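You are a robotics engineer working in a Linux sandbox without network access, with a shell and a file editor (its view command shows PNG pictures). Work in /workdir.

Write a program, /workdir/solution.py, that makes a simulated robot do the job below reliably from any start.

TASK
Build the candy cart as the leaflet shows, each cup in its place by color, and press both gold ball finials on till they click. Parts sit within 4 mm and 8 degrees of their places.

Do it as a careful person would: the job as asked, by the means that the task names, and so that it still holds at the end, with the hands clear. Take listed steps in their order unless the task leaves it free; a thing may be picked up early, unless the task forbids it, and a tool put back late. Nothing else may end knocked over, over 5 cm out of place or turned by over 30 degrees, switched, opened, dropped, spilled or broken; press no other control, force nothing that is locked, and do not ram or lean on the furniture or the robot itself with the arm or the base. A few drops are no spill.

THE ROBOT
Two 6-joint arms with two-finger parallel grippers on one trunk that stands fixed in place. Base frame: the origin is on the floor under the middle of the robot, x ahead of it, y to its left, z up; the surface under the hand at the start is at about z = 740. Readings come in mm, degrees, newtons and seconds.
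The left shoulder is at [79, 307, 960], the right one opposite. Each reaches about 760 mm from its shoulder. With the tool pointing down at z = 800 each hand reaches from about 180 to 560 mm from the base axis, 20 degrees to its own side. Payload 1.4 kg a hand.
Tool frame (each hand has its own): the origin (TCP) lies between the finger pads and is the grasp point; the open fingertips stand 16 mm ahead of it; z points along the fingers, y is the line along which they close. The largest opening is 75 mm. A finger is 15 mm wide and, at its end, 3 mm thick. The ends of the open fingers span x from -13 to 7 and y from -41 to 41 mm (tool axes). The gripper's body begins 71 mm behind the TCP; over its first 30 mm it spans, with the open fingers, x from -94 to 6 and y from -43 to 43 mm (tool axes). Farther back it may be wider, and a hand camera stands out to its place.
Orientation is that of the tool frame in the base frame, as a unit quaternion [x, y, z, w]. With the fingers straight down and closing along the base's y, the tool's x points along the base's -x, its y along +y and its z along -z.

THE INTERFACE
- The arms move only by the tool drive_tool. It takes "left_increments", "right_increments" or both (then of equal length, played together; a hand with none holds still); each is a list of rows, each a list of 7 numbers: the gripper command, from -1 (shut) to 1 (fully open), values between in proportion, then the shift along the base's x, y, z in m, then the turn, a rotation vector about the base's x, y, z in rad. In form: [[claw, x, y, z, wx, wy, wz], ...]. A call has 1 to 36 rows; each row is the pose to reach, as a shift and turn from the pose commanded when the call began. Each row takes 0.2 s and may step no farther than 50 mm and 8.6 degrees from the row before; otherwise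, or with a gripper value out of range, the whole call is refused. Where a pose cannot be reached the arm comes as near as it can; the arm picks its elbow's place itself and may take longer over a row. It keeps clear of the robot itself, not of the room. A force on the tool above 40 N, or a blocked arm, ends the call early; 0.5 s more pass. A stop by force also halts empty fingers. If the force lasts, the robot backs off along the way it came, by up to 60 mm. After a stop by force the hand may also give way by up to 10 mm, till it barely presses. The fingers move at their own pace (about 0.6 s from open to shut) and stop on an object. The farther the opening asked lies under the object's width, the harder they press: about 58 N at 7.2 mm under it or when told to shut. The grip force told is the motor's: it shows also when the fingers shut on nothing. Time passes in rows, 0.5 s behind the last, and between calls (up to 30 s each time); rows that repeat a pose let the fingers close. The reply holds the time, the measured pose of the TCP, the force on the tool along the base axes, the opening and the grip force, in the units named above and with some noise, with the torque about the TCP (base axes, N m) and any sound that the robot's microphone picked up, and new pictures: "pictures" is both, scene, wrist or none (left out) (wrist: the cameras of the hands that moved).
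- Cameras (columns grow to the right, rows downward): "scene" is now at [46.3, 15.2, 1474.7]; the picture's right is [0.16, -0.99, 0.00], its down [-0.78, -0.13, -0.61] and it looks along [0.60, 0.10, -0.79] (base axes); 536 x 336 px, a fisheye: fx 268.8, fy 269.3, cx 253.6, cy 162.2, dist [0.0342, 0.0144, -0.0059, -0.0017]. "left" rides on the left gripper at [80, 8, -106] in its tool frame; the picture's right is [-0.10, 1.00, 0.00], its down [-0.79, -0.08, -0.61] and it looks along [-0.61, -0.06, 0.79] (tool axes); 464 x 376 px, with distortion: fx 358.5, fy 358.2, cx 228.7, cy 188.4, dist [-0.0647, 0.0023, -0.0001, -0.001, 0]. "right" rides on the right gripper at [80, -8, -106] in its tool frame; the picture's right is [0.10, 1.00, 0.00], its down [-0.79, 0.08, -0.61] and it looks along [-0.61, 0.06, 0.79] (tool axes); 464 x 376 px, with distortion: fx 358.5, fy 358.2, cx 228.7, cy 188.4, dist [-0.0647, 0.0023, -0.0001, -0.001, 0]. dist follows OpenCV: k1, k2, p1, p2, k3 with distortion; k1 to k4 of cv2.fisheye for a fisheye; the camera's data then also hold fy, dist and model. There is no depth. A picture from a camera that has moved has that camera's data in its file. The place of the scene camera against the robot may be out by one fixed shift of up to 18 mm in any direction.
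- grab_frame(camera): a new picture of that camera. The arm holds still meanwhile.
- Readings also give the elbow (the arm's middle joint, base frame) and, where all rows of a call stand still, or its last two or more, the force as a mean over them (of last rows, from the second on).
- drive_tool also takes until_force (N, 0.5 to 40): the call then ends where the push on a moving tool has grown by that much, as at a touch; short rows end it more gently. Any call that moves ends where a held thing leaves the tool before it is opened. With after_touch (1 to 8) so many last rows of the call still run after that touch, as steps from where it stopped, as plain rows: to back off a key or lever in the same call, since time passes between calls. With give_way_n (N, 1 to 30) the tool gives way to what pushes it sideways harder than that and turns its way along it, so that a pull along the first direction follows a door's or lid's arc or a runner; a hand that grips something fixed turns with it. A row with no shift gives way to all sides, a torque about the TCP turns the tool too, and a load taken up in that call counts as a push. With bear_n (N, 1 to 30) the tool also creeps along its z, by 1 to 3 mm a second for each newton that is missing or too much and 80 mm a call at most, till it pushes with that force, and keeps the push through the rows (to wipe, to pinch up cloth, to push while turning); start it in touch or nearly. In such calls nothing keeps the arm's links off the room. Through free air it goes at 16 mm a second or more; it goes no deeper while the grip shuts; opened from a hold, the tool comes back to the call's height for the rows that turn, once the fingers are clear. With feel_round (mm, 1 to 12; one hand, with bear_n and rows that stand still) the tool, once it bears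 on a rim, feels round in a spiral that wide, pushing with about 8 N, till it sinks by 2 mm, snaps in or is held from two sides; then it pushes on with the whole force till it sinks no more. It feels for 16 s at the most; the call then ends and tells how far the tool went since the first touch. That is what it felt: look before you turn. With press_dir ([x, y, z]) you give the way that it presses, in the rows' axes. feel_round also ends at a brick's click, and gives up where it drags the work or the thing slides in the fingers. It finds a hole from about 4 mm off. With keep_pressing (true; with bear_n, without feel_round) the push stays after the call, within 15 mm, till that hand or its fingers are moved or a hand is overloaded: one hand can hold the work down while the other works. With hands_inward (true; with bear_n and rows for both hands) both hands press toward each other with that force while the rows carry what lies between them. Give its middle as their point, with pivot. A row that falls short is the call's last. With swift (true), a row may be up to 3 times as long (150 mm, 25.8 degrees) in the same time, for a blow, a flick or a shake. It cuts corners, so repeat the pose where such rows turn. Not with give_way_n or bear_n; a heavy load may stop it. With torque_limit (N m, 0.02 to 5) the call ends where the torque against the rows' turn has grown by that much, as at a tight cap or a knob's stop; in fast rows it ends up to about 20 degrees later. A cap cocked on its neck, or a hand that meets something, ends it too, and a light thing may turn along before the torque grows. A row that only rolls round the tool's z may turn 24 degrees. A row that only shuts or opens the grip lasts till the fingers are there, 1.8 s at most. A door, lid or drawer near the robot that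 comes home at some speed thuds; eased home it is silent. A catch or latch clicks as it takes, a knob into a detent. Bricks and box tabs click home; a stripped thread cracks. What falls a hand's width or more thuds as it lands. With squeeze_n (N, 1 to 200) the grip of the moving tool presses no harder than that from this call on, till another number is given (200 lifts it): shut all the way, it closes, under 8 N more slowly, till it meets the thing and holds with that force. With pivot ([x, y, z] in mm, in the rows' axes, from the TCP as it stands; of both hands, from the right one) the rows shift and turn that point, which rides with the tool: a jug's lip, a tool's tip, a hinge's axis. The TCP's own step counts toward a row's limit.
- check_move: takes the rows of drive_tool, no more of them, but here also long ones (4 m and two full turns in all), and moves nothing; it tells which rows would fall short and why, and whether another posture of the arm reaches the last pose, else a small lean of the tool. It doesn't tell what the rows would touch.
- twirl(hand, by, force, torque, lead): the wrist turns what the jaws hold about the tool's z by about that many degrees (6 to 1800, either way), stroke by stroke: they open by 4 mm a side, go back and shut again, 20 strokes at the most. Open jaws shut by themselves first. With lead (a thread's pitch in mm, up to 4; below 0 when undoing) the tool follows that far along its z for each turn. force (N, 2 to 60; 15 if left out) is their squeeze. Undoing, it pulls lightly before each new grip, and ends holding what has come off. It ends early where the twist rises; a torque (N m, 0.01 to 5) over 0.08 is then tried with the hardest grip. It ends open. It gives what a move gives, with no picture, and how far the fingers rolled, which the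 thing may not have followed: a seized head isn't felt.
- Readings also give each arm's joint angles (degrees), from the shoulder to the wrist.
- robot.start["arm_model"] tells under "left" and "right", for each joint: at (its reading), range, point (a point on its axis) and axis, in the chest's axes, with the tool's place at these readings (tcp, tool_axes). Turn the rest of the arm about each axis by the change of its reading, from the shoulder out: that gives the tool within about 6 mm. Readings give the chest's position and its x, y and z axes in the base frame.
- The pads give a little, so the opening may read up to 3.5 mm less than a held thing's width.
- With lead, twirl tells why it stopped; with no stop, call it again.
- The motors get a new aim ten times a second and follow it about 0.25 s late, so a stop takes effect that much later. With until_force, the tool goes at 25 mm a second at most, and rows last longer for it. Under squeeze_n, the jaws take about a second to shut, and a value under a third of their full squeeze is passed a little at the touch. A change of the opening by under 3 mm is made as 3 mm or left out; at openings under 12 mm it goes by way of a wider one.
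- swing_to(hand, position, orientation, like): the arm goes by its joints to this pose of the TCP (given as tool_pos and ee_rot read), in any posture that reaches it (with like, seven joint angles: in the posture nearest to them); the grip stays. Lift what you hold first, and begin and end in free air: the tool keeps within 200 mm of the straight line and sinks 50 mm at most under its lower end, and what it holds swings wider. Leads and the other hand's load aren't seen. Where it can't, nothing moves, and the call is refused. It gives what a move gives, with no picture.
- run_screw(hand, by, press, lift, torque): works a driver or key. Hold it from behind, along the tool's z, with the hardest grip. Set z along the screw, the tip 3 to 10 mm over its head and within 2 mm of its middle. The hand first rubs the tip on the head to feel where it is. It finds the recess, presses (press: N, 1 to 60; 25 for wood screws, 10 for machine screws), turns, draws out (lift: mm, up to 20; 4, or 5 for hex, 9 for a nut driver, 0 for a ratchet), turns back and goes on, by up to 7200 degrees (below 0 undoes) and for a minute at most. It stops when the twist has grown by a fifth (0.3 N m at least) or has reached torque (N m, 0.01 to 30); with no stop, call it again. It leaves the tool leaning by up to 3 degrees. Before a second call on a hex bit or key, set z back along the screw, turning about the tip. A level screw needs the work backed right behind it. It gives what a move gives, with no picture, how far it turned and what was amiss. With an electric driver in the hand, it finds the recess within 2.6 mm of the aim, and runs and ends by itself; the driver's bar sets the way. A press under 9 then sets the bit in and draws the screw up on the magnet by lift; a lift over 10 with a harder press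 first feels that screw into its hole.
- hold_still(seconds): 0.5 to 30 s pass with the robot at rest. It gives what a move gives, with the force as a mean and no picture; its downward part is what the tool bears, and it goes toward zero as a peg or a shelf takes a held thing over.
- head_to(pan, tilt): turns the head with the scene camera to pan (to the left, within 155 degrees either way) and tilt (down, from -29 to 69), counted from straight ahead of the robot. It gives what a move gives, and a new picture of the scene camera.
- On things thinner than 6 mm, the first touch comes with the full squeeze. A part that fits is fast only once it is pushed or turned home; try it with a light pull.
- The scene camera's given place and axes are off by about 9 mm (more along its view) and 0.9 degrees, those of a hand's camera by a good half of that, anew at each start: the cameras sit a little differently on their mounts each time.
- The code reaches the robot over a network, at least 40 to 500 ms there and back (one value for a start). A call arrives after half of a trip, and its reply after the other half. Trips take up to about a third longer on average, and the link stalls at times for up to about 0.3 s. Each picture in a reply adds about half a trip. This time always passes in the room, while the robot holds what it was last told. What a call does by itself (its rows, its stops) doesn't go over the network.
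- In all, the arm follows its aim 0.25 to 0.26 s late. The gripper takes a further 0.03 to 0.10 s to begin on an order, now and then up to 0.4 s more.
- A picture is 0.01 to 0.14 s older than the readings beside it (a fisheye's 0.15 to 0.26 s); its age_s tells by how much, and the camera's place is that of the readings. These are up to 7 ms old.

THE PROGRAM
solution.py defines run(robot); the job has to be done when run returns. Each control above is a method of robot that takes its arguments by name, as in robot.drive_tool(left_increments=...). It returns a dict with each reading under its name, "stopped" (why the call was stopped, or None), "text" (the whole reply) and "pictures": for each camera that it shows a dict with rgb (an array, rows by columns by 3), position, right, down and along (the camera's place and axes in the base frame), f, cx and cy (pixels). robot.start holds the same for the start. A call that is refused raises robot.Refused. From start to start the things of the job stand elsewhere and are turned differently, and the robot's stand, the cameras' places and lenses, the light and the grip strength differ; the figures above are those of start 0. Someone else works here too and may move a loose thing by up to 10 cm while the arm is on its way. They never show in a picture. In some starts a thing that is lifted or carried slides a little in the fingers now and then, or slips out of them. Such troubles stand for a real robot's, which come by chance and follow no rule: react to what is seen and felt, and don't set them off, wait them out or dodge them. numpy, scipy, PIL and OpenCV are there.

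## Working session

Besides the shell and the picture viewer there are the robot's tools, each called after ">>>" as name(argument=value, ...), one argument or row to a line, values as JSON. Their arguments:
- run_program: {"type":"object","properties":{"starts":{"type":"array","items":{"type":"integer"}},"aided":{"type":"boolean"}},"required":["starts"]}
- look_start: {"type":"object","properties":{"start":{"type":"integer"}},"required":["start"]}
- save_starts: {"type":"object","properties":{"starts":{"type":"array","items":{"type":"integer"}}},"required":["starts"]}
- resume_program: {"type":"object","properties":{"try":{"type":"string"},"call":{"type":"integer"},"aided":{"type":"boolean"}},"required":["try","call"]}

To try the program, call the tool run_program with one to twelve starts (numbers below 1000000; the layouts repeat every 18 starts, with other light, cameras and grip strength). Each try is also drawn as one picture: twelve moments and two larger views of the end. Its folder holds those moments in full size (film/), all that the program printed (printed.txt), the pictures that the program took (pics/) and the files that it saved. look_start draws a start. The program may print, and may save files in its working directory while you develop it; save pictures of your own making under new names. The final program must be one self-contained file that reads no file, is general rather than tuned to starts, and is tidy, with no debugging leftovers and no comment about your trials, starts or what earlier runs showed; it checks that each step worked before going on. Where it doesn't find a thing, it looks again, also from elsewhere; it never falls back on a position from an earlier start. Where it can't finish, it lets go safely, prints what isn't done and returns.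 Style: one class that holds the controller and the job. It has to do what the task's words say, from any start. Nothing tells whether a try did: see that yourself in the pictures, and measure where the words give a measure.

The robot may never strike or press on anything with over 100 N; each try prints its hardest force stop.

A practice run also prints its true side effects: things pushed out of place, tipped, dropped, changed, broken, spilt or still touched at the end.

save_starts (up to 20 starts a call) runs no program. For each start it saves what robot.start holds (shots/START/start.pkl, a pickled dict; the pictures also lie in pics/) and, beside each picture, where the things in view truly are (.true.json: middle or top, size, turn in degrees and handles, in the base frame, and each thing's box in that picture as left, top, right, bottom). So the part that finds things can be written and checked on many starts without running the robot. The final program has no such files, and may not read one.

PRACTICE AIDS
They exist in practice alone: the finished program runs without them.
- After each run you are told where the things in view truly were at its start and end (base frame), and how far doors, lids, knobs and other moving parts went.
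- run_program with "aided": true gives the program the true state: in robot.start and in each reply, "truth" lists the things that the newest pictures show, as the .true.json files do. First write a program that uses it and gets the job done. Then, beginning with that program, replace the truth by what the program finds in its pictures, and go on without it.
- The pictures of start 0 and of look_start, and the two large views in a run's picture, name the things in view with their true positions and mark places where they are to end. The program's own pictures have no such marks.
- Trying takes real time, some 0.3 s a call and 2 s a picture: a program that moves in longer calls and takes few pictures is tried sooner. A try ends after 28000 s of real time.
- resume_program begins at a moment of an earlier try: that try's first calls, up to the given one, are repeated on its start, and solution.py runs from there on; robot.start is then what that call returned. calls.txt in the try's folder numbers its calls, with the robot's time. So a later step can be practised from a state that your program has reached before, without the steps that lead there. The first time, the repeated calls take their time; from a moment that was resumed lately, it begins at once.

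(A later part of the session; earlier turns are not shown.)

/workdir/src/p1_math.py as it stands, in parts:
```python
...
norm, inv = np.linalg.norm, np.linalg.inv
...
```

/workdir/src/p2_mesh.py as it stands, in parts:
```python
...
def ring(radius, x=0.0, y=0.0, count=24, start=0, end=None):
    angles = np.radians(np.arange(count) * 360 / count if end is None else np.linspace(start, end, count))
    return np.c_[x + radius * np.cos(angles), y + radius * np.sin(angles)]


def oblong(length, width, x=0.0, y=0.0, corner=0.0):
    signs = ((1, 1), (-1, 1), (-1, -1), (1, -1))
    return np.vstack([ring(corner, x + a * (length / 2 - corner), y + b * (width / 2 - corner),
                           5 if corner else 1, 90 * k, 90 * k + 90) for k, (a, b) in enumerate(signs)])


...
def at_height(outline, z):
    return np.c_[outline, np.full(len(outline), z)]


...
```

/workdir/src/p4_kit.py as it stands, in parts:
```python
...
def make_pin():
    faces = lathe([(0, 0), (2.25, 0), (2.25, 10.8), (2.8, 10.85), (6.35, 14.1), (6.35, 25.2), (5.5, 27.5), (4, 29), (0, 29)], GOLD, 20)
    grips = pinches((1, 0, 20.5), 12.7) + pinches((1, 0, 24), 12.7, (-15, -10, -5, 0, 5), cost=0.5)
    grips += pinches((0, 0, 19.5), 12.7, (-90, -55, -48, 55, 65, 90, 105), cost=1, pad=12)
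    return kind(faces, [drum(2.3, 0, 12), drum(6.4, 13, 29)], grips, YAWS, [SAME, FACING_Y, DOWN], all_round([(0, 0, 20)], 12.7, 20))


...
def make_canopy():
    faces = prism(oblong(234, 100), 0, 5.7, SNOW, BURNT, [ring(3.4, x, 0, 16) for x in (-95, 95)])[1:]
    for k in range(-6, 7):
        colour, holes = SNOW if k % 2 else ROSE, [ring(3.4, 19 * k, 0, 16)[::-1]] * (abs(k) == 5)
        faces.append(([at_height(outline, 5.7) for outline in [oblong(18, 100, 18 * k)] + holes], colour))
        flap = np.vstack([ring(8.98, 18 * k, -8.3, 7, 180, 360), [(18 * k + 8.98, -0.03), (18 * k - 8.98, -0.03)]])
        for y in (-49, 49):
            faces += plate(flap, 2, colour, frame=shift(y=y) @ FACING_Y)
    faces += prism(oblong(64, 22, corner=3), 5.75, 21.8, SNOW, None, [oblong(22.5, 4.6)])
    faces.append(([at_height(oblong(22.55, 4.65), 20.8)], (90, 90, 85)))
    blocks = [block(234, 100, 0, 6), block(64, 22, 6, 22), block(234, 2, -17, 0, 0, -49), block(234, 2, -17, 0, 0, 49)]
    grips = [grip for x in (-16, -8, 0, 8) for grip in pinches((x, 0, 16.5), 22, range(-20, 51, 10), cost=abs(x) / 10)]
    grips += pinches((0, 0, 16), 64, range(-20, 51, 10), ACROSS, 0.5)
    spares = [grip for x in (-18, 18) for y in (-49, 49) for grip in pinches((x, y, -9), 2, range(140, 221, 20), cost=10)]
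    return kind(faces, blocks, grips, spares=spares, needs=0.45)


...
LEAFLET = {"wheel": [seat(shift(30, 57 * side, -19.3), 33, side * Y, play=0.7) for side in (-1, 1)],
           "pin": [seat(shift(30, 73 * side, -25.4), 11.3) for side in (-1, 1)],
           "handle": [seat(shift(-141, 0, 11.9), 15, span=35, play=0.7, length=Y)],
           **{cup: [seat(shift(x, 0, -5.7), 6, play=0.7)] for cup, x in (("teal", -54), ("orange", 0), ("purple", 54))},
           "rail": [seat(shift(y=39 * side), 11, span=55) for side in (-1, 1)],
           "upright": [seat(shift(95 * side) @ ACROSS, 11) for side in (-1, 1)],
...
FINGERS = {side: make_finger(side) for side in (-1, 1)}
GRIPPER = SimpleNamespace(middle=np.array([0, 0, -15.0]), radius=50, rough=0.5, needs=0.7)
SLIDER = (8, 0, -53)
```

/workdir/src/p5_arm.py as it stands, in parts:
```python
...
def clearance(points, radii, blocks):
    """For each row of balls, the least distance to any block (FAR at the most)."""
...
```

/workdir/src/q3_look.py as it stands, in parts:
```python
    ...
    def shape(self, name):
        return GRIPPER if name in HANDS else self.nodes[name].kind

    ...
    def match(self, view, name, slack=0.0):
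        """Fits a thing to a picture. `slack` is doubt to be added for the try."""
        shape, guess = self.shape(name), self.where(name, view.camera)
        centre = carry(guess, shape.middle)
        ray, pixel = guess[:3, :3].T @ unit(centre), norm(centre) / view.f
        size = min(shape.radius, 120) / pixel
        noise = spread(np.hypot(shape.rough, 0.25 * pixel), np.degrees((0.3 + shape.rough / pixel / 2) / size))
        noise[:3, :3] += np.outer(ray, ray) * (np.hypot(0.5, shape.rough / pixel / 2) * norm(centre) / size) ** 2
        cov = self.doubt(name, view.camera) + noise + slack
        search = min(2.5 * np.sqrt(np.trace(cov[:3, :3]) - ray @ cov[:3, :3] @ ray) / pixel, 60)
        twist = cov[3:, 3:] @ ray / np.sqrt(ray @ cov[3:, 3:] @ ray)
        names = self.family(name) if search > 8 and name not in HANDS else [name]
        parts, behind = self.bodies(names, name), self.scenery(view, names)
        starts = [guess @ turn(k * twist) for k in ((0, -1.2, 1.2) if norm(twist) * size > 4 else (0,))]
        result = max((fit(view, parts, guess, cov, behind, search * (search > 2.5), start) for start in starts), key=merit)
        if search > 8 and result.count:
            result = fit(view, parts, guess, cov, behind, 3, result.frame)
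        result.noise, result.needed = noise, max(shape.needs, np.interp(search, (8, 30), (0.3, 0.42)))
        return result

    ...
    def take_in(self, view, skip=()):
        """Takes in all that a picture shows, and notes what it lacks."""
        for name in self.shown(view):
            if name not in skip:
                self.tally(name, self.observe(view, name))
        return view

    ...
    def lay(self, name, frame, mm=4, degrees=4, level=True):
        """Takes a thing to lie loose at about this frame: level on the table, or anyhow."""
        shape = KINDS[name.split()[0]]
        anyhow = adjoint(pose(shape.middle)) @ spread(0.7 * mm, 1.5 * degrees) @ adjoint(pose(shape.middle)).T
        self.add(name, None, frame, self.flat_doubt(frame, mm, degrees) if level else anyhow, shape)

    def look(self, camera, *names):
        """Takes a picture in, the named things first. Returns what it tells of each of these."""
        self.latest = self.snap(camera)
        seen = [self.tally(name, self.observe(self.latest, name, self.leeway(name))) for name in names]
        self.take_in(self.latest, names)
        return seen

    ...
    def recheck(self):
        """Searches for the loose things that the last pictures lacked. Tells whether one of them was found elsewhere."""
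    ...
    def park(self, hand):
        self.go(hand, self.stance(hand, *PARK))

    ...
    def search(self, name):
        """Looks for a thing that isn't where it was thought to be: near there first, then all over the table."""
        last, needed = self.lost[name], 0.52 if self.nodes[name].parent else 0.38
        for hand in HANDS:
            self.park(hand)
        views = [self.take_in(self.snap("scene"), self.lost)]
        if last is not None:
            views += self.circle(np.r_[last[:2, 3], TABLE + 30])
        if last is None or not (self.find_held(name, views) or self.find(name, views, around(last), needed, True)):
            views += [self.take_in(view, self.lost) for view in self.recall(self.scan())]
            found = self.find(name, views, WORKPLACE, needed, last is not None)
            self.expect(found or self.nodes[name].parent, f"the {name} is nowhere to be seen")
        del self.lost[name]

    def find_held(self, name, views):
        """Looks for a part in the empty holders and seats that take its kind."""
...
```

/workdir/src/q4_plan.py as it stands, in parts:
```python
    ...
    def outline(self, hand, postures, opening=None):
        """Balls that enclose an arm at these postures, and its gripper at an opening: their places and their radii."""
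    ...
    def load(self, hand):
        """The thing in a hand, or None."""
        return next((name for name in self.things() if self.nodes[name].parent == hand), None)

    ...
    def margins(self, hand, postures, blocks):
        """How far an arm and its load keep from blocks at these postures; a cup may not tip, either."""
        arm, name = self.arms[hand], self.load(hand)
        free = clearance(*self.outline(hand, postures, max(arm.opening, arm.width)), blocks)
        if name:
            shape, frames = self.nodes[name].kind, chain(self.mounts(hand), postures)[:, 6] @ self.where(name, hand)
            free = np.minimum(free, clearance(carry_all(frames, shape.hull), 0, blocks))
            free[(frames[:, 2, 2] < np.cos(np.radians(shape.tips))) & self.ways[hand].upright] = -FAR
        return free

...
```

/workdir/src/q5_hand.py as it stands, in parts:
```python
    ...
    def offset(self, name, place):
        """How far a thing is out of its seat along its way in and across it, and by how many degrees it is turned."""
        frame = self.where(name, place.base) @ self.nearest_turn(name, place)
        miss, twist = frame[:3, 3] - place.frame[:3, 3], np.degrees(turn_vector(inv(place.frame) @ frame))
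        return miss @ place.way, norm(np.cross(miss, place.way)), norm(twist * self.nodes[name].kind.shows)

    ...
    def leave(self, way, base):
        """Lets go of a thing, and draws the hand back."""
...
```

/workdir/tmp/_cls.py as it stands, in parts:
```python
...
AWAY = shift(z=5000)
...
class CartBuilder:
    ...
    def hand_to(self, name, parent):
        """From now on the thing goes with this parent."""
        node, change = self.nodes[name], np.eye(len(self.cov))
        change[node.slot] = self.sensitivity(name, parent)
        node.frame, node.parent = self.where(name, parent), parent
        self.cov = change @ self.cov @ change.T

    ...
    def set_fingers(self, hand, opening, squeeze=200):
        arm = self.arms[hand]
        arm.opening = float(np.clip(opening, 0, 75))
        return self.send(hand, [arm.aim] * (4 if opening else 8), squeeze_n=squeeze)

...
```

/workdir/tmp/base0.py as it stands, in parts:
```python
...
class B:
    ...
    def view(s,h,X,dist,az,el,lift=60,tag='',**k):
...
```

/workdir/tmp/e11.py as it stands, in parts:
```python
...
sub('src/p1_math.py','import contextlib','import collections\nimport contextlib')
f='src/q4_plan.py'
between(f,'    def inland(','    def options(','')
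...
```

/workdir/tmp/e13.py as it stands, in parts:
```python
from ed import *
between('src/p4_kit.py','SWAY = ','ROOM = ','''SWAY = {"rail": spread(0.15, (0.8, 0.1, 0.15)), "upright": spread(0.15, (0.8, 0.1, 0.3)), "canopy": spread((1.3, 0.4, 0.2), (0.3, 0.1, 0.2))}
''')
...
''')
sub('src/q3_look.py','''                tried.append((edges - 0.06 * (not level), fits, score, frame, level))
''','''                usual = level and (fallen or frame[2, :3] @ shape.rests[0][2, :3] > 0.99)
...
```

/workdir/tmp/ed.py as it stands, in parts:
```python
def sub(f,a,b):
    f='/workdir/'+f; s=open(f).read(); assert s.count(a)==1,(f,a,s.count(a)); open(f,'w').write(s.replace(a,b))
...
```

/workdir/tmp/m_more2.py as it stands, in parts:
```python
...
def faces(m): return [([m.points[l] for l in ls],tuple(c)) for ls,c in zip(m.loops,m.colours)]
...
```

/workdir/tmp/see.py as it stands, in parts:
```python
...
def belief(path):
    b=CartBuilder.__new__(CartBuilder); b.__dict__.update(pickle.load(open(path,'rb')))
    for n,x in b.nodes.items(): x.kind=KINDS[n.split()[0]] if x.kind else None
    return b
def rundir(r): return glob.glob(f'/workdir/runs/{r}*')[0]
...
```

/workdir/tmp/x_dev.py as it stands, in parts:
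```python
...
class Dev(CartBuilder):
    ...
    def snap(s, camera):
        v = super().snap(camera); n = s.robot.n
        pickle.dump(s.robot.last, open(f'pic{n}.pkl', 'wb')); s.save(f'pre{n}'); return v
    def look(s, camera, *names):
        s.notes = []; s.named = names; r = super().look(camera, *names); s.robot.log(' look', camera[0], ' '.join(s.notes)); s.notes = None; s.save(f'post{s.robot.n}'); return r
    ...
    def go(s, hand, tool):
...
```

```bash
cd /workdir; cat src/q5_hand.py
```

```text
    # ------------------------------------------------------------ taking and leaving

    def expect(self, condition, trouble):
        if not condition:
            raise RuntimeError(trouble)

    def spot(self, hand, name):
        """Looks at a thing that the hand is about to take."""
        if not self.look(hand, name)[0]:
            self.lost[name] = self.where(name)
        self.expect(name not in self.lost, f"the {name} isn't where it was")
        self.expect(not self.recheck(), f"something near the {name} has moved")
        return self.where(name)

    def take(self, way, lift=LIFT * Z):
        """Grips a thing and lifts it free, or takes it over from the other hand."""
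        hand, name, grip, node = way.hand, way.name, way.grip, self.nodes[way.name]
        giver = self.ways.get(node.parent)
        if way.blocker:
            self.take(self.best_way(way.blocker, self.where(way.blocker), LIFT * Z, self.layout(), [OTHER[hand]]))
        if not giver:
            self.make_room(hand)
        self.set_fingers(hand, grip.width + WIDE)
        self.go(hand, self.where(name) @ way.hold @ shift(z=-grip.depth - HOVER))
        self.loosen(name, self.flat_doubt(self.where(name), 0.5, 0.3))
        tool = self.spot(hand, name) @ way.hold
        self.glide(hand, tool @ shift(z=-grip.depth - 3), 6)
        self.nudge(hand, tool @ shift(z=-grip.depth - 3), (0, 0, 8), tool[:3, 2], 1.2)
        tool = self.spot(hand, name) @ way.hold
        self.glide(hand, tool, 4, 0)
        self.nudge(hand, tool, (0, 0, 8), tool[:3, 2], 0.7)
        if grip.sink:
            self.glide(hand, tool @ shift(z=grip.sink + 0.5), 2, 0)
        self.set_fingers(hand, 0, node.kind.squeeze)
        if not self.holds(way):
            self.lost[name] = self.where(name)
            self.draw_back(way, WIDE)
        self.expect(name not in self.lost, f"the fingers missed the {name}")
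        self.ways[hand], way.upright = way, self.where(name)[2, 2] > 0.97
        if giver:
            way.origin = giver.origin
            self.leave(giver, hand)
        else:
            way.origin = seat(self.where(name, node.parent), 11 if node.parent else 0, base=node.parent, span=1)
            self.hand_to(name, hand)
            self.loosen(name, spread(0.7, 1))
            self.glide(hand, pose(lift) @ self.where(hand), 5)
        self.check_hold(way)
        self.centre(way)
        self.look(hand, name)

    def holds(self, way):
        return max(way.grip.width - 4, 0.7) < self.arms[way.hand].width < way.grip.width + 2

    def check_hold(self, way):
        self.expect(self.holds(way), f"the {way.name} slipped out of the fingers")

    def centre(self, way):
        """Takes in that the fingers hold a thing between them, and flat if it has flat faces."""
        step = step_between(SAME, self.where(way.name, way.hand) @ way.hold)
        flat = self.nodes[way.name].kind.flat and not way.grip.sink
        frame = moved(SAME, step * [1, 0, 1, 1 - flat, 1, 1 - flat]) @ inv(way.hold)
        noise = spread((50, 0.15, 50), (0.3, 30, 0.3) if flat else 30)
        self.correct(way.name, way.hand, frame, adjoint(way.hold) @ noise @ adjoint(way.hold).T)

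    def aim(self, way, place, out=0.0, aside=SAME):
        """The tool frame that holds a thing so far out of its seat."""
        return self.where(place.base) @ pose(out * place.way) @ place.frame @ aside @ way.turned @ self.where(way.hand, way.name)

    def swing(self, way, place, start, size, phase):
        """Bears the thing lightly on what is before it, and swings it ever wider, so that it drops in as it passes the mouth."""
        goals, hand = [], way.hand
        for part in np.linspace(0, 1, 33):
            across, along, twist = size * min(0.3 + 1.5 * part, 1) * np.sin(np.pi * part * np.array([8, 5, 3]) + phase * np.arange(3))
            aside = shift(0.5 * along, across) @ turn(Z, 0.35 * twist)
            if len(self.nodes[way.name].kind.turns) > 2:
                angle, radius = (1260 * part, 1.2 * size * part) if phase % 2 else (270 * part, across)
                aside = pose(carry(aligning(Z, place.way) @ turn(Z, angle + 57 * phase), radius * X))
            goals.append(self.aim(way, place, start - min(12 * part, 2.5), aside))
        push = -1.3 * self.where(place.base)[:3, :3] @ place.way
        self.glide(hand, goals, 10, 0, self.strain(hand, self.where(way.name, hand)[:3, 3], push))

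    def advance(self, way, place, out):
        """Moves the thing straight on to so far out of its seat, and tells how far out its hindmost end has stayed."""
        self.glide(way.hand, self.aim(way, place, min(out, self.offset(way.name, place)[0] - 0.5)), 2.5, 0)
        if not place.way[2] or len(way.cameras) > 1:
            self.review(way, place, 3)
        slant = place.span * abs(place.way @ self.where(way.name, place.base)[:3, :3] @ place.length)
        return self.offset(way.name, place)[0] + slant * (place.span > 20)

    def nearest_turn(self, name, place):
        """Of the turns that leave a thing unchanged, the one that brings it nearest to its seat's frame."""
        turns = self.nodes[name].kind.turns
        return turns[np.einsum("kij,ij->k", (self.where(name, place.base) @ turns)[:, :3, :3], place.frame[:3, :3]).argmax()]

    def offset(self, name, place):
        """How far a thing is out of its seat along its way in and across it, and by how many degrees it is turned."""
        frame = self.where(name, place.base) @ self.nearest_turn(name, place)
        miss, twist = frame[:3, 3] - place.frame[:3, 3], np.degrees(turn_vector(inv(place.frame) @ frame))
        return miss @ place.way, norm(np.cross(miss, place.way)), norm(twist * self.nodes[name].kind.shows)

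    def anchor(self, name, place):
        """Takes in that a thing has gone into its seat, which leaves it little play."""
        noise = spread(0.5 + 1.5 * np.abs(place.way), 2 + 90 * (1 - self.nodes[name].kind.shows))
        if self.nodes[name].parent in HANDS:
            self.loosen(name, self.leeway(name) / 16)
        self.correct(name, place.base, place.frame @ inv(self.nearest_turn(name, place)), noise)

    def sway(self, names, kept):
        """Takes in that the parts with tabs, and the canopy, can move only within the play of their seats."""
        for name in names:
            part = name.split()[0]
            if part in SWAY:
                place = LEAFLET[part][self.seats[name]]
                self.relax(name, place.frame @ inv(self.nearest_turn(name, place)), SWAY[part], kept)

    def review(self, way, place, slide):
        """Looks at the thing in the hand and at its base, after a touch that may have moved either."""
        self.check_hold(way)
        self.loosen("deck", self.flat_doubt(self.where("deck"), slide, slide / 2))
        self.loosen(way.name, spread(0.3, 0.5))
        self.sway(self.seats, 0.8)
        self.centre(way)
        for camera in way.cameras:
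            self.look(camera, place.base, way.name)
        if way.name == "canopy" and place.base == "deck":
            a, b = sorted((carry(self.where(name, "deck"), (0, 0, 124)) for name in NAMES["upright"]), key=lambda dowel: dowel[0])
            place.frame = shift(*(a + b)[:2] / 2, place.frame[2, 3]) @ aligning(X, (b - a) * [1, 1, 0])
        return self.offset(way.name, place)

    def view_from_side(self, hand, frame, side=0, steep=False):
        """Takes the hand to where it looks at a frame across its x axis, if it can; from the robot's left if `side` is 1."""
        def cost(view):
            across = np.cos(np.radians(view[1] - heading(frame)))
            return view[0] + 2 * across ** 2 + (-3 if steep else 2) * view[2][2, 2] ** 2 + side * np.sin(np.radians(view[1]))

        for _, _, tool in sorted(self.viewpoints(hand, frame[:3, 3], (250, 290, 330), (10, 20, 30, 45)), key=cost)[:3]:
            with contextlib.suppress(RuntimeError):
                self.go(hand, tool)
                return True
        return False

    def watch(self, way, place, side):
        """Brings the free hand to where it sees the seat from the side. The canopy is best seen together with the deck."""
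        hand, high = OTHER[way.hand], way.name == "canopy"
        if not self.load(hand):
            self.set_fingers(hand, 75)
            if self.view_from_side(hand, self.where(place.base) @ place.frame @ shift(z=-55 * high), side, high and side >= 0):
                way.cameras = [way.hand, hand]

    def line_up(self, way, place):
        """Holds the thing just before the mouth of its seat."""
        hand, out = way.hand, self.where(place.base)[:3, :3] @ place.way
        self.glide(hand, self.aim(way, place, place.depth + 3), 4)
        for _ in range(2):
            far = self.review(way, place, 0.5)[1] > 2
            self.nudge(hand, self.aim(way, place, place.depth + 2.2), self.where(way.name, hand)[:3, 3], out, place.play, place.span)
            if not far:
                break

    def push_home(self, way, place):
        """Pushes a thing into its seat, and jiggles it where it catches. Tells whether it went in to the end."""
        if any(self.advance(way, place, max(place.depth - deep, -2)) > place.depth - enough for deep, enough in ((4, 1.2), (9, 3))):
            return False
        if way.name in NAMES["ball"]:
            return self.review(way, place, 1.5)[1] < 3.5 and self.press(way, place)
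        for size in (0, 0, 1.5, 1.5):
            out = self.offset(way.name, place)[0]
            if out > 1.2:
                if size:
                    self.swing(way, place, out, size, 0)
                self.advance(way, place, -2)
        out, aside, _ = self.review(way, place, 1.5)
        return out < 2.2 and aside < 3.5

    def insert(self, way, place):
        """Brings the thing in the hand into its seat. If it doesn't go in at once, the other hand's camera helps."""
        hand, name, place = way.hand, way.name, copy.copy(place)
        self.go(hand, self.aim(way, place, place.depth + 10))
        self.loosen(name, self.leeway(name) / 16)
        self.review(way, place, 0.5)
        if self.recheck():
            self.go(hand, self.aim(way, place, place.depth + 10))
        for attempt, size in enumerate(SWINGS):
            if attempt in (0 if name == "canopy" else 2, 6, 9):
                self.watch(way, place, {6: -2, 9: 2}.get(attempt, 0))
                self.review(way, place, 0.5)
            self.line_up(way, place)
            if size:
                self.swing(way, place, place.depth + 1.5, size, attempt)
            if self.push_home(way, place):
                return self.anchor(name, place)
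            back = place.depth + 4 - self.offset(name, place)[0]
            self.glide(hand, pose(back * self.where(place.base)[:3, :3] @ place.way) @ self.where(hand), 4, 0)
        self.expect(False, f"the {name} won't go in")

    def press(self, way, place):
        """Presses the thing in the hand straight down, harder and harder, till it clicks.
        A command far beyond the tool counts as a blocked arm if a call ends there, so the hardest pushes ease off within their call."""
        hand, arm, self.heard = way.hand, self.arms[way.hand], ""
        point, start, rest = self.where(way.name, hand)[:3, 3], self.where(hand), arm.posture + arm.sag
        for force in range(3, 40, 3):
            slopes = self.slopes(hand, point)
            aim = rest - np.degrees(force * slopes[2] / STIFFNESS)
            rows = [*np.linspace(arm.aim, aim, 9)[1:], aim]
            if gap(*chain(arm.mounts, [aim, arm.posture])[:, 6])[0] > 85:
                rows += [aim, *np.linspace(aim, arm.aim, 7)[1:]]
            halted, now = self.send(hand, rows)["halted"], self.where(hand)
            if any(sound in self.heard for sound in ("snap", "click")):
                self.clicked.add(way.name)
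            if halted or way.name in self.clicked or force > 5 and self.offset(way.name, place)[0] > 5.5:
                break
            miss = np.r_[(carry(start, point) - carry(now, point)) * [1, 1, 0], turn_vector(start @ inv(now))]
            rest = rest + 0.6 * np.degrees(np.linalg.solve(slopes, miss))
        self.send(hand, np.linspace(arm.aim, arm.posture + arm.sag, 6)[1:])
        return way.name in self.clicked

    def draw_back(self, way, play):
        self.set_fingers(way.hand, way.grip.width + play)
        self.glide(way.hand, self.where(way.hand) @ shift(z=-way.grip.depth - HOVER), 5, 0)

    def leave(self, way, base):
        """Lets go of a thing, and draws the hand back."""
        self.follow(way.hand, [self.arms[way.hand].posture], learn=0)
        self.hand_to(way.name, base)
        del self.ways[way.hand]
        self.draw_back(way, LOOSE)
        self.loosen("deck", self.flat_doubt(self.where("deck"), 1, 0.5))
        self.loosen(way.name, spread(1, (1.5, 13 if "wheel" in way.name else 1.5, 1.5)))

    def put(self, way, place):
        """Leaves the thing in the hand in a seat or on the table, and looks whether it stays there."""
        hand, name = way.hand, way.name
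        self.make_room(hand)
        if place.base:
            self.insert(way, place)
        else:
            self.go(hand, self.aim(way, place, LIFT))
            self.check_hold(way)
            self.look(hand, name)
            self.glide(hand, self.aim(way, place, -1.5), 3, 0)
        self.leave(way, place.base)
        if not place.base:
            self.lay(name, place.frame @ way.turned, 3, 2)
        if not any([self.look(camera, *filter(None, (place.base, name)))[-1] for camera in way.cameras]):
            self.lost[name] = self.where(name)

    def make_room(self, hand):
        other = OTHER[hand]
        if gap(self.where(other), self.stance(other, *PARK))[0] > 30:
            self.park(other)
```

```bash
cd /workdir; cat src/q6_job.py; cat tmp/x_dev.py; cat tmp/build.py
```

```text
    # ------------------------------------------------------------ the steps

    def sits(self, name, place):
        out, aside, turned = self.offset(name, place)
        return self.nodes[name].parent == place.base and abs(out) < 3 and aside < 4.5 and turned < 7

    def next_seats(self):
        """The first step of the leaflet that isn't done: its kind of part, the parts left, and their seats."""
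        for part, seats in LEAFLET.items():
            for name, (k, place) in itertools.product(NAMES[part], enumerate(seats)):
                if name not in self.seats and name not in self.lost and self.sits(name, place) and (part != "ball" or name in self.clicked):
                    self.seats[name] = k
                    self.sway([name], 0.3)
            names = [name for name in NAMES[part] if name not in self.seats]
            if names:
                return part, names, [place for k, place in enumerate(seats) if k not in map(self.seats.get, NAMES[part])]
        return None, [], []

    def fit_part(self, name, place):
        self.nodes[name].kind = KINDS[name.split()[0]]
        way = self.way_to(name, place, self.layout())
        if np.isfinite(way.cost):
            started = self.nodes[name].parent == place.base and self.offset(name, place)[1] < 5
            self.take(way, self.where(place.base)[:3, :3] @ place.out if started else LIFT * Z)
        elif self.move_nearer(name, place):
            return
        else:
            way = self.juggle(name, place)
        self.put(way, place)
        self.expect(name in self.lost or self.sits(name, place), f"the {name} doesn't sit right")

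    def free_spots(self, name):
        """Places on free parts of the table for a thing that is turned as it is now."""
        frame, shape = self.where(name), self.nodes[name].kind
        spots = self.random.uniform((220, -360, 0), (600, 360, 0), (1500, 3))
        rims = spots[:, None] + at_height(np.vstack([ring(part * (shape.radius + 15), count=12) for part in (0, 0.5, 1)]), TABLE + 10)
        room = np.minimum(clearance(rims, 0, self.blocks(self.layout(), name)[1:]), inland(self.table, rims) - 20)
        centred = pose(-carry(frame, shape.middle) * [1, 1, 0] + (TABLE - carry(frame, shape.mesh.points)[:, 2].min()) * Z) @ frame
        return [seat(pose(spot) @ turn(Z, self.random.uniform(0, 360)) @ centred, 0, base=None) for spot in spots[room > 12][:200]]

    def move_nearer(self, name, place):
        """Sets a part down where an arm can take it to its seat, or a pin at least to a hole. Tells whether that was possible."""
        layout, plans, pin = self.layout(), [], name in NAMES["pin"]
        if all(np.isinf(costs).all() for costs in self.takes(name, layout)[0].values()):
            return False
        lies = self.nodes[name].parent is None and not (pin and layout[name][2, 2] > 0.9)
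        for spot in PIN_HOLES * pin + self.free_spots(name) * lies:
            if sum(cost < DETOUR for cost, _, _ in plans) < 5:
                onward = self.way_to(name, place, {**layout, name: layout.get(spot.base, SAME) @ spot.frame}).cost
                way = self.way_to(name, spot, layout) if np.isfinite(onward) else SimpleNamespace(cost=np.inf)
                plans.append((way.cost + onward, way, spot))
        cost, way, spot = min(plans, key=lambda plan: plan[0], default=(np.inf, None, None))
        if np.isinf(cost):
            return pin and lies and place.base == "deck" and self.move_nearer(name, PIN_HOLES[0])
        self.take(way)
        self.put(way, spot)
        return True

    def juggle(self, name, place):
        """Takes a part in any grip that it allows, and passes it from hand to hand till one can fit it. Returns that hand's way."""
        shape = self.nodes[name].kind = KINDS[name.split()[0]].awkward
        direct = {hand: self.leaves(hand, name, place).min(1) for hand in HANDS}
        onward = {hand: np.minimum(direct[hand], [2 * DETOUR + grip.cost for grip in shape.grips]) for hand in HANDS}
        costs, blocker = self.takes(name, self.layout())
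        ways = [self.make_way(hand, name, costs[hand], number, blocker) for hand in HANDS for number in range(len(shape.grips))]
        ways.sort(key=lambda way: way.cost + min(direct[way.hand][way.number], DETOUR) + 2 * self.random.random())
        best, least = None, np.inf
        for way in ways[:10] if np.isfinite([cost.min() for cost in direct.values()]).any() and not blocker else ():
            cost = way.cost + direct[way.hand][way.number]
            if way.cost + DETOUR + 3 < min(cost, least):
                cost = min(cost, way.cost + DETOUR + self.meeting(way, way.hold, onward[OTHER[way.hand]])[0].cost)
            if cost < least:
                best, least = way, cost
        if not best:
            self.lost[name] = self.where(name)
        self.expect(best, f"no arm can fit the {name}")
        self.take(best)
        for _ in range(4):
            if self.suits(best, place):
                return best
            way, offer = self.meeting(best, self.where(best.hand, name), onward[OTHER[best.hand]])
            self.expect(np.isfinite(way.cost), f"the {name} can't be handed over")
            self.make_room(best.hand)
            self.go(best.hand, offer)
            self.look(best.hand, name)
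            self.take(way)
            best = way
        self.expect(False, f"no grip suits the {name}")

    def move_deck(self):
        """Stands the bare deck where the arms can reach all its seats."""
        site = self.choose_site()
        if site is not None:
            way = self.best_way("deck", site, LIFT * Z, self.layout())
            self.expect(np.isfinite(way.cost), "no arm can move the deck")
            self.take(way)
            self.put(way, seat(site, 0, base=None))
        self.sited = True

    def set_down(self, way):
        """Puts the thing in a hand back, or else on a free part of the table."""
        way.cameras, spots = [way.hand], self.free_spots(way.name)[:40]
        spots.insert(0 if self.troubles < 4 else len(spots), way.origin)
        spot = next((spot for spot in spots if self.suits(way, spot)), None)
        self.expect(spot, f"there is no room to set the {way.name} down")
        self.put(way, spot)

    def tidy_up(self):
        """Sets down what the hands still hold, and searches for what is lost."""
        for hand, way in list(self.ways.items()):
            self.set_fingers(hand, 0, self.nodes[way.name].kind.squeeze)
            if not self.holds(way):
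                self.lost[way.name] = self.where(way.name)
                self.lay(way.name, AWAY)
                del self.ways[hand]
                self.set_fingers(hand, 75)
        for way in list(self.ways.values())[::-1]:
            self.set_down(way)
        for name in list(self.lost):
            self.search(name)

    def inspect(self):
        """Looks at the finished cart from its sides, and tells whether a part has to be fitted again."""
        verdicts = {name: [] for name in self.seats}
        for side, hand in enumerate(HANDS):
            self.make_room(hand)
            self.set_fingers(hand, 75)
            if self.view_from_side(hand, self.where("deck") @ shift(z=50), 1 - 2 * side):
                self.look(hand, "deck")
                for name in self.shown(self.latest):
                    verdicts.get(name, []).append(name not in self.doubted)
        self.lost.update({name: self.where(name) for name, seen in verdicts.items() if seen and not any(seen)})
        self.tidy_up()
        self.seats = {name: k for name, k in self.seats.items() if self.sits(name, LEAFLET[name.split()[0]][k])}
        return self.next_seats()[0] is not None

    def step(self):
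        """Does the next thing that is to be done, and tells whether there was one."""
        if "deck" not in self.nodes:
            self.survey()
        self.tidy_up()
        part, names, seats = self.next_seats()
        if not self.sited:
            self.move_deck()
        elif part:
            self.fit_part(*self.pairing(names, seats, self.layout())[1][0])
        else:
            return self.inspect()
        return True

    def build(self):
        """Works till the cart stands or the troubles don't end; then frees the hands, and tells what is left."""
        most = 0
        while self.troubles < 10:
            try:
                if not self.step():
                    break
                self.next_seats()
            except (RuntimeError, self.robot.Refused) as trouble:
                print(trouble)
            self.troubles = 0 if len(self.seats) > most else self.troubles + 1
            most = max(most, len(self.seats))
        for hand in sorted(HANDS, key=lambda hand: hand not in self.ways) * 2:
            with contextlib.suppress(RuntimeError, self.robot.Refused):
                if hand in self.ways:
                    self.set_down(self.ways[hand])
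                self.park(hand)
        left = [name for names in NAMES.values() for name in names if name not in self.seats]
        print("Not fitted: " + ", ".join(left) if left else "The cart is built.")
import pickle, json, os, time, traceback
np.set_printoptions(precision=1, suppress=True, linewidth=200)
CFG = json.load(open('/workdir/tmp/cfg.json'))
class Stop(Exception): pass
class Proxy:
    def __init__(s, robot, n=0): s.r = robot; s.n = n; s.start = robot.start; s.Refused = robot.Refused; s.last = robot.start; s.t = 0
    def __getattr__(s, k):
        f = getattr(s.r, k)
        def g(**kw):
            r = f(**kw); s.n += 1; s.last = r; s.t = r.get('t', s.t)
            odd = {x: r[x] for x in r if 'sound' in x or 'heard' in x or 'reach' in x}
            if r.get('stopped') or odd or 'click' in r['text'] or 'thud' in r['text']: s.log('!!', r.get('stopped'), odd, [l for l in r['text'].splitlines() if 'click' in l or 'thud' in l])
            return r
        return g
    def log(s, *a):
        with open('dbg.txt', 'a') as f: print(f'[{s.n}]', *a, file=f)
class Dev(CartBuilder):
    def save(s, tag):
        d = {k: v for k, v in s.__dict__.items() if k not in ('robot', 'nodes', 'latest')}
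        d['nodes'] = {n: SimpleNamespace(**{**x.__dict__, 'kind': bool(x.kind)}) for n, x in s.nodes.items()}
        pickle.dump(d, open(f'{tag}.pkl', 'wb'))
    def mark(s, what): s.robot.log('==', what, f't={s.robot.t:.0f}'); s.save(f'ck{s.robot.n}')
    def restore(s, path):
        s.__dict__.update(pickle.load(open(path, 'rb')))
        for n, x in s.nodes.items(): x.kind = KINDS[n.split()[0]] if x.kind else None
    def snap(s, camera):
        v = super().snap(camera); n = s.robot.n
        pickle.dump(s.robot.last, open(f'pic{n}.pkl', 'wb')); s.save(f'pre{n}'); return v
    def look(s, camera, *names):
        s.notes = []; s.named = names; r = super().look(camera, *names); s.robot.log(' look', camera[0], ' '.join(s.notes)); s.notes = None; s.save(f'post{s.robot.n}'); return r
    def match(s, view, name, slack=0.0):
        r = super().match(view, name, slack)
        if getattr(s, 'notes', None) is not None and (name in s.named or r.count >= 20 and (merit(r) < r.needed or r.strain > 20)):
            s.notes.append(f'{name}:{r.score:.2f}/{r.count}/{r.strain:.0f}/{norm(step_between(s.where(name, view.camera), r.frame)[:3]):.1f}')
        return r
    def rel(s, name, place): return np.r_[s.where(name, place.base)[:3, 3] - place.frame[:3, 3], s.offset(name, place)[2]]
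    def swing(s, way, place, start, size, phase):
        r0 = s.rel(way.name, place); super().swing(way, place, start, size, phase); s.robot.log('  swing', way.name, size, phase, r0, '->', s.rel(way.name, place))
    def advance(s, way, place, out):
        r0 = s.rel(way.name, place); r = super().advance(way, place, out); s.robot.log('  adv', f'{out:.1f}', r0, '->', s.rel(way.name, place), f'{r:.1f}'); return r
    def press(s, way, place):
        n = s.robot.n; c = softness(s.mounts(way.hand), s.arms[way.hand].posture)[0]; r0 = s.rel(way.name, place); r = super().press(way, place)
        s.robot.log('  press', r, f'F{3 * (s.robot.n - n - 1)} soft {c:.1f}', r0, '->', s.rel(way.name, place)); return r
    def meeting(s, way, hold, onward):
        t = time.process_time(); w, offer = super().meeting(way, hold, onward)
        s.robot.log('  meet', way.hand, way.number, f'{way.cost:.1f} -> {w.cost:.1f}', getattr(w, 'number', None), None if offer is None else (offer[:3, 3], offer[:3, 2]), f'{time.process_time() - t:.0f}s'); return w, offer
    def line_up(s, way, place): s.tries += 1; super().line_up(way, place)
    def watch(s, way, place, side): super().watch(way, place, side); T = s.where(OTHER[way.hand]); s.robot.log('  watch', way.cameras, T[:3, 3], T[:3, 2])
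    def find(s, name, views, *a):
        old = s.where(name); r = super().find(name, views, *a); T = s.where(name)
        if old[2, 3] < 4000 or not r or s.sited: s.robot.log('!! find' if gap(old, T)[0] > 10 or not r else '  find', name, len(views), r, old[:3, 3], '->', T[:3, 3], T[:3, 2])
        return r
    def take(s, way, *a):
        T = s.where(way.name) @ way.hold; s.tries = 0
        s.robot.log(' take', way.name, way.hand, f'#{way.number} w{way.grip.width} cost {way.cost:.1f} tilt {np.degrees(np.arccos(-T[2, 2])):.0f} at', T[:3, 3]); super().take(way, *a)
        s.robot.log('  held', s.arms[way.hand].width, step_between(SAME, s.where(way.name, way.hand) @ way.hold) * [1, 1, 1, 57.3, 57.3, 57.3])
    def insert(s, way, place):
        super().insert(way, place); s.robot.log('  in hand', step_between(SAME, s.where(way.name, way.hand) @ way.hold) * [1, 1, 1, 57.3, 57.3, 57.3])
    def put(s, way, place): super().put(way, place); s.robot.log('** put', way.name, way.hand[0], place.base, f'x{s.tries}', s.rel(way.name, place))
    def go(s, hand, tool):
        name = s.load(hand)
        if name and name in s.drops:
            s.drops.remove(name); (goal,), _ = s.postures(hand, tool)
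            path = next((p for p in (s.route(hand, goal, m) for m in (25, 12, 6)) if p is not None), None)
            if path is not None:
                fine = s.divide(hand, [s.arms[hand].posture] + list(path), 15, 4); k = int(len(fine) * s.dice.random() ** 1.5) + 1
                s.follow(hand, fine[:k]); s.robot.log('!! DROP', name, f'{k}/{len(fine)}', s.where(name)[:3, 3]); s.dropped = name
                s.set_fingers(hand, s.arms[hand].width + 9); s.set_fingers(hand, 0); raise RuntimeError('dropped')
        super().go(hand, tool)
    def sway(s, names, kept): super().sway([n for n in names if n not in s.fakes], kept)
    def search(s, name):
        super().search(name); T = s.where(name); s.robot.log('!! at', name, s.nodes[name].parent, carry(T, s.nodes[name].kind.middle), 'x', T[:3, 0], 'y', T[:3, 1], 'z', T[:3, 2])
    def step(s):
        if CFG.get('drop') and s.troubles >= 5 and not s.ways:
            part, names, seats = s.next_seats(); name = s.dropped if s.dropped in names else names[0]; s.robot.log('!! GAVE UP', name)
            if part in ('upright', 'canopy') or 'deck' in s.lost or len(s.fakes) > 2: raise Stop
            s.fakes.append(name); s.lost.pop(name, None); s.seats[name] = next(k for k, p in enumerate(LEAFLET[part]) if p is seats[-1]); s.troubles = 0
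        if CFG.get('drop') and 'deck' in s.nodes and s.next_seats()[0] is None and s.fakes: raise Stop
        part = s.next_seats()[0] if 'deck' in s.nodes else 'survey'; s.mark(f'step {part}')
        if part == CFG.get('stop', 0): raise Stop
        try: return super().step()
        except RuntimeError as e: s.robot.log('!! TROUBLE', e); raise
def run(robot):
    t = time.time()
    if robot.start.get('t', 9) < 1 and len(robot.start['pictures']) == 3: 
        b = Dev(Proxy(robot)); b.resumed = False; b.dice = np.random.default_rng(int(robot.start['pictures']['scene']['rgb'].sum())); b.fakes = []; b.dropped = None
        b.drops = [NAMES[p][b.dice.integers(len(NAMES[p]))] for p in NAMES if b.dice.random() < CFG.get('drop', {}).get(p, 0)]
    else: b = Dev.__new__(Dev); b.robot = Proxy(robot, CFG['call']); b.restore(f"/workdir/runs/{CFG['try']}/ck{CFG['call']}.pkl"); b.resumed = True
    try:
        if b.resumed and CFG.get('exec'): exec(CFG['exec'], globals(), {'b': b})
        b.build()
    except Stop: pass
    except Exception: b.robot.log('!!', traceback.format_exc()[-700:])
    b.mark('end'); b.robot.log('** real', round(time.time() - t), 'cpu', round(time.process_time()))
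import glob,sys
src=''.join(open(f).read() for f in sorted(glob.glob('/workdir/src/[pq]*_*.py')))
if len(sys.argv)>1: src+='\n\n'+open(sys.argv[1]).read()
compile(src,'solution.py','exec')
open('/workdir/solution.py','w').write(src); print(len(src.splitlines()),'lines')
```

```bash
cd /workdir/tmp; cat ed.py; cat why.py; cat rep.py; sed -n 1,60p dry.py; ls ../runs | tail -20
```

```text
def sub(f,a,b):
    f='/workdir/'+f; s=open(f).read(); assert s.count(a)==1,(f,a,s.count(a)); open(f,'w').write(s.replace(a,b))
def between(f,a,b,new):
    f='/workdir/'+f; s=open(f).read(); i=s.index(a); j=s.index(b,i) if b else len(s); open(f,'w').write(s[:i]+new+s[j:])
from see import *
def why(b,name,frame,out,play,L=None):
    L=L or b.layout()
    for hand in HANDS:
        shape=b.nodes[name].kind; st=grip_stations(shape,frame,out); P,room=b.postures(hand,st); room=room.reshape(st.shape[:3]).min(2); ok=room>1
        blocks=b.blocks(L,name); cr=crowding(shape,frame,st,blocks,play,ok); ok2=np.isfinite(cr)
        hull={n:round(float(clearance(carry(frame,shape.hull)+[[out],[out+35*Z]],0,b.blocks({n:L[n]})[1:]).min()),1) for n in L if n!=name}
        s=f'{hand} reach {ok.sum()} (best room {room.max():.0f}) uncrowded {ok2.sum()} hull { {n:v for n,v in hull.items() if v<8} }'
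        if ok.any() and not ok2.any():
            pl,r=gripper_balls(round(shape.grips[0].width+play)); pts=carry_all(st[ok].reshape(-1,4,4),pl)
            C={n:clearance(pts,r,b.blocks({n:L[n]})).reshape(-1,5).min(1) for n in L if n!=name}; k=np.min(list(C.values()),0).argmax(); s+=f' crowd { {n:round(float(v[k]),1) for n,v in C.items() if v[k]<8} }'
        if ok2.any():
            Q=P.reshape(*ok.shape,5,6)[ok2][:,::2].reshape(-1,6); C={n:clearance(*b.outline(hand,Q),b.blocks({n:L[n]})).reshape(-1,3).min(1) for n in L if n!=name}; k=np.min(list(C.values()),0).argmax(); s+=f' arm { {n:round(float(v[k]),1) for n,v in C.items() if v[k]<8} }'
        print('  ',s)
if __name__=='__main__':
    b=belief(f'{rundir(sys.argv[1])}/ck{sys.argv[2]}.pkl'); part,names,seats=b.next_seats(); L=b.layout(); print(part,names,L['deck'][:2,3],heading(L['deck']))
    for n in names: print('take',n,L[n][:3,3]); why(b,n,L[n],LIFT*Z,WIDE)
    for p in seats: print('leave',(L[p.base]@p.frame)[:3,3]); why(b,names[0],L[p.base]@p.frame,L[p.base][:3,:3]@p.out,LOOSE)
import sys,glob,re
for d in sorted(glob.glob(f'/workdir/runs/{sys.argv[1]}*')):
    if len(sys.argv)>2 and d.split('start')[-1] not in sys.argv[2:]: continue
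    try: L=open(d+'/dbg.txt').read().splitlines()
    except: continue
    out=[]; seen={}
    for l in L:
        if '** put' in l:
            m=re.search(r'put (\w+) ?\d? (\w) (\w+) x(\d+) \[(.*)\]',l); v=[float(x) for x in m[5].split()]
            out.append(f"{m[1][:3]}{'' if m[3] in('deck','canopy') else '>'+m[3][:2]}{m[4] if m[4] not in '01' else ''}"+(f"({' '.join(m[5].split())})" if (max(map(abs,v[:3]))>2 or v[3]>4) and m[3]!='None' else ''))
        elif '!!' in l:
            l=re.sub(r'\s+',' ',l).replace('!! ','').replace('; the commanded pose is now the measured one','').replace(' {} []','')
            if ('click' in l or 'snap' in l) and 'None' in l: out.append('click'); continue
            key=re.sub(r'\d+','',l); seen[key]=seen.get(key,0)+1
            if seen[key]<=2: out.append('\n   '+l[:170]+'\n  ')
        elif '** real' in l: out.append(l.split('**')[1])
    print(d.split('/')[-1],re.sub(r'\n\s+\n','\n',' '.join(out)))
"""dry run on the mock with the surveyed belief, no pictures"""
import sys,pickle,os,time,numpy as np
from mock import Mock
S={}; exec(compile(open('/workdir/solution.py').read(),'/workdir/solution.py','exec'),S); globals().update(S)
D=f'/tmp/dry'; os.makedirs(D,exist_ok=True); os.chdir(D)
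class Dry(Dev):
    def save(s,t): pass
    def expect(s,c,t):
        if not c and not hasattr(s,'saved'): s.saved=1; Dev.save(s,f'/tmp/trouble{K}')
        if not c and s.troubles>2: raise Stop
        super().expect(c,t)
    def look(s,c,*n): return [True]*len(n)
    def shown(s,v): return []
    latest=None
    def survey(s):
        nodes,s.cov,s.table=pickle.load(open(f'/workdir/tmp/w{K}.pkl','rb')); s.nodes=nodes
        for n,x in s.nodes.items(): x.kind=KINDS[n.split()[0]] if x.kind else None
        s.note(s.robot.r.reply())
        for h in HANDS: s.arms[h].lag=s.arms[h].lag*0; s.park(h)
    def holds(s,way): return True
    def advance(s,way,place,out): return super().advance(way,place,max(out,0))
    def press(s,way,place): s.advance(way,place,0); s.robot.log('!! soft',way.hand[0],softness(s.mounts(way.hand),s.arms[way.hand].posture)); s.clicked.add(way.name); return True
    def note(s,r):
        for h in HANDS:
            if r[h+'_width']<1: r[h+'_width']=s.ways[h].grip.width if h in s.ways else 6
        return super().note(r)
S['Dev']=Dry; S['CFG']={}
for K in sys.argv[1:]:
    os.makedirs(f"{D}/{K}",exist_ok=True); os.chdir(f"{D}/{K}"); open("dbg.txt","w").close(); m=Mock(S,pickle.load(open(f'/workdir/shots/{K}/start.pkl','rb'))); run(m); t=open('dbg.txt').read()
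    print(K,m.calls,m.rows,' '.join(l.split('put ')[1].split(' x')[0].replace(' deck','').replace(' canopy','').replace(' ','') for l in t.splitlines() if '** put' in l),[l for l in t.splitlines() if '!!' in l][:5],t[-500:] if 'Error' in t else t.splitlines()[-1],flush=True)
027_start21
028_start18
028_start22
028_start23
028_start24
028_start25
028_start29
029_start10
030_start10
031_start23
031_start24
031_start31
032_start36
032_start38
032_start40
032_start41
033_start36
033_start38
033_start42
033_start43
```

```bash
cd /workdir/runs; grep -H "left the\|leaves the\|slipped\|thud" */dbg.txt | grep -v "^033" | cut -c1-200 | head -40
```

```text
026_start1/dbg.txt:[661]   !! stopped in row 5 (right hand): the held thing left the tool; the commanded pose is now the measured one {}
027_start20/dbg.txt:[53] !! None {'heard': 'thud, thud'} ['heard: thud, thud']
028_start23/dbg.txt:[1896] !! stopped in row 11 (left hand): the held thing left the tool; the commanded pose is now the measured one {'heard': 'thud'} ['heard: thud']
028_start29/dbg.txt:[89] !! stopped in row 6 (left hand): the held thing left the tool; the commanded pose is now the measured one {} []
```

```bash
cd /workdir/tmp; cat > e15.py <<'EOF'
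from ed import *
# 1 depth bias
sub('src/q3_look.py','''        noise[:3, :3] += np.outer(ray, ray) * (np.hypot(0.5, shape.rough / pixel / 2) * norm(centre) / size) ** 2
''','''        breadth = min(1.5 * norm(np.cross(shape.hull - shape.middle, ray)) / np.sqrt(len(shape.hull)), 120) / pixel
        same_sight = 3 if self.nodes[name].parent == view.camera[0] else 1
        noise[:3, :3] += np.outer(ray, ray) * (same_sight * np.hypot(0.5, shape.rough / pixel / 2) * norm(centre) / breadth) ** 2
''')
sub('src/p4_kit.py','''GRIPPER = SimpleNamespace(middle=np.array([0, 0, -15.0]), radius=50, rough=0.5, needs=0.7)''',
'''GRIPPER = SimpleNamespace(middle=np.array([0, 0, -15.0]), hull=at_height(oblong(20, 75), 0), radius=50, rough=0.5, needs=0.7)''')
sub('src/p4_kit.py','(5.5, 27.5), (4, 29)','(5.6, 27.5), (4.3, 29)')
sub('src/q5_hand.py','''        return out < 2.2 and aside < 3.5''','''        return out < max(2.2, 0.4 * place.depth * place.way[2]) and aside < 3.5''')
sub('src/q5_hand.py','''        """Pushes a thing into its seat, and jiggles it where it catches. Tells whether it went in to the end."""''',
'''        """Pushes a thing into its seat, and jiggles it where it catches. Tells whether it is in far enough to be let go."""''')
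# 5 canopy stripes below
sub('src/p4_kit.py','''ring(3.4, x, 0, 16) for x in (-95, 95)])[1:]''','''ring(3.4, x, 0, 16) for x in (-95, 95)])[2:]''')
sub('src/p4_kit.py','''        faces.append(([at_height(outline, 5.7) for outline in [oblong(18, 100, 18 * k)] + holes], colour))
''','''        faces += [([at_height(outline[::way], z) for outline in [oblong(18, 100, 18 * k)] + holes], colour) for way, z in ((1, 5.7), (-1, 0))]
''')
# 3 own upper arm
sub('src/q4_plan.py','''        """How far an arm and its load keep from blocks at these postures; a cup may not tip, either."""
        arm, name = self.arms[hand], self.load(hand)
        free = clearance(*self.outline(hand, postures, max(arm.opening, arm.width)), blocks)
''','''        """How far an arm and its load keep from blocks, and its gripper from its upper arm, at these postures; a cup may not tip, either."""
        arm, name = self.arms[hand], self.load(hand)
        points, radii = self.outline(hand, postures, max(arm.opening, arm.width))
        body = np.flatnonzero(radii)[len(arm.balls):]
        own = norm(points[:, body, None] - points[:, None, :6], axis=3) - radii[body, None] - radii[:6]
        free = np.minimum(clearance(points, radii, blocks), own.min((1, 2)) - 8)
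''')
# 4 slips
sub('src/q6_job.py','''                self.lay(way.name, AWAY)
                del self.ways[hand]
                self.set_fingers(hand, 75)
''','''                self.leave(way, None)
                self.park(hand)
                self.lay(way.name, AWAY)
''')
sub('src/q3_look.py','''        views = [self.take_in(self.snap("scene"), self.lost)]
        if last is not None:
''','''        if "deck" not in self.lost and self.look("scene", "deck") == [False]:
            self.recheck()
        views = [self.take_in(self.snap("scene"), self.lost)]
        if last is not None:
''')
sub('src/q3_look.py','''        del self.lost[name]

''','''        for place in LEAFLET.get(name.split()[0], ()):
            if np.less(np.abs(self.offset(name, place)), (place.depth, 5, 10)).all():
                self.hand_to(name, place.base)
        del self.lost[name]

''')
sub('src/q3_look.py','''        self.take_in(self.latest, names)
        return seen''','''        self.take_in(self.latest, [*names, *self.lost])
        return seen''')
EOF
python3 e15.py; python3 build.py x_dev.py; cat see.py | head -60; OMP_NUM_THREADS=1 python3 - <<'EOF'
from see import *
b=belief(rundir('032_start36')+'/ck0.pkl') if 0 else None
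import glob
print(sorted(glob.glob(rundir('032_start36')+'/ck*'))[:30])
EOF
```

```text
2270 lines
"""see.py run n[:name,name][@crop] ... -> /tmp/see.png : pictures of a run with the belief after each drawn in"""
from dev import *
def belief(path):
    b=CartBuilder.__new__(CartBuilder); b.__dict__.update(pickle.load(open(path,'rb')))
    for n,x in b.nodes.items(): x.kind=KINDS[n.split()[0]] if x.kind else None
    return b
def rundir(r): return glob.glob(f'/workdir/runs/{r}*')[0]
def picture(run,n,which='post'):
    d=rundir(run); r=pickle.load(open(f'{d}/pic{n}.pkl','rb')); cam=list(r['pictures'])[0]
    b=belief(f'{d}/{which}{n}.pkl' if os.path.exists(f'{d}/{which}{n}.pkl') else f'{d}/pre{n}.pkl')
    v=make_view(r['pictures'][cam]); v.camera=(cam,'camera'); v.cam=cam; v.postures={h:a.posture for h,a in b.arms.items()}
    if cam in HANDS: v.valid[int(project(v,carry(b.where(cam,v.camera),SLIDER))[1]):]=False
    return b,v
if __name__=='__main__':
    ims=[]
    for a in sys.argv[2:]:
        a,_,crop=a.partition('@'); n,_,names=a.partition(':')
        b,v=picture(sys.argv[1],int(n)); names=names.replace('_',' ').split(',') if names else b.shown(v)
        if names==['none']: im=np.ascontiguousarray(bright(v.image)[...,::-1]); im=im if v.cam=='scene' else np.ascontiguousarray(im[::-1,::-1])
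        else: im=overlay(v,b.bodies(names,v.camera),b.scenery(v,names),sc=3 if crop else 1,crop=int(crop) if crop else None,text=n,spacing=4)
        s=min(1,620/max(im.shape[:2])); ims.append(cv2.resize(im,None,fx=s,fy=s,interpolation=cv2.INTER_AREA))
    grid(ims,'/tmp/see.png',min(len(ims),3 if max(i.shape[1] for i in ims)<500 else 2))
['/workdir/runs/032_start36/ck0.pkl', '/workdir/runs/032_start36/ck111.pkl', '/workdir/runs/032_start36/ck116.pkl', '/workdir/runs/032_start36/ck30.pkl', '/workdir/runs/032_start36/ck57.pkl', '/workdir/runs/032_start36/ck86.pkl']
```

```bash
cd /workdir/tmp; python3 rep.py 032 36; grep -n "take\|step" ../runs/032_start36/dbg.txt | head -20 | cut -c1-160
```

```text
032_start36 whe whe 
   [86] TROUBLE no arm can fit the pin 2
   [86] TROUBLE no arm can fit the pin 2
   pin  real 468 cpu 202
1:[0] == step survey t=0
5:[30] == step wheel t=46
6:[30]  take wheel 2 left #1 w6 cost 1.2 tilt 0 at [244.8 357.  836. ]
23:[57] == step wheel t=120
24:[57]  take wheel 1 right #2 w6 cost 1.2 tilt 46 at [245.  234.2 831.1]
41:[86] == step pin t=169
43:[86] == step pin t=169
45:[86] == step pin t=169
47:[86] == step pin t=169
48:[86]  take pin 1 right #10 w12.7 cost 4.9 tilt 10 at [ 205.3 -125.7  771.9]
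62:[111] == step pin t=219
64:[111] == step pin t=219
66:[111] == step pin t=219
68:[111] == step pin t=219
70:[111] == step pin t=219
72:[111] == step pin t=219
74:[111] == step pin t=219
76:[111] == step pin t=219
78:[111] == step pin t=219
80:[111] == step pin t=219
```

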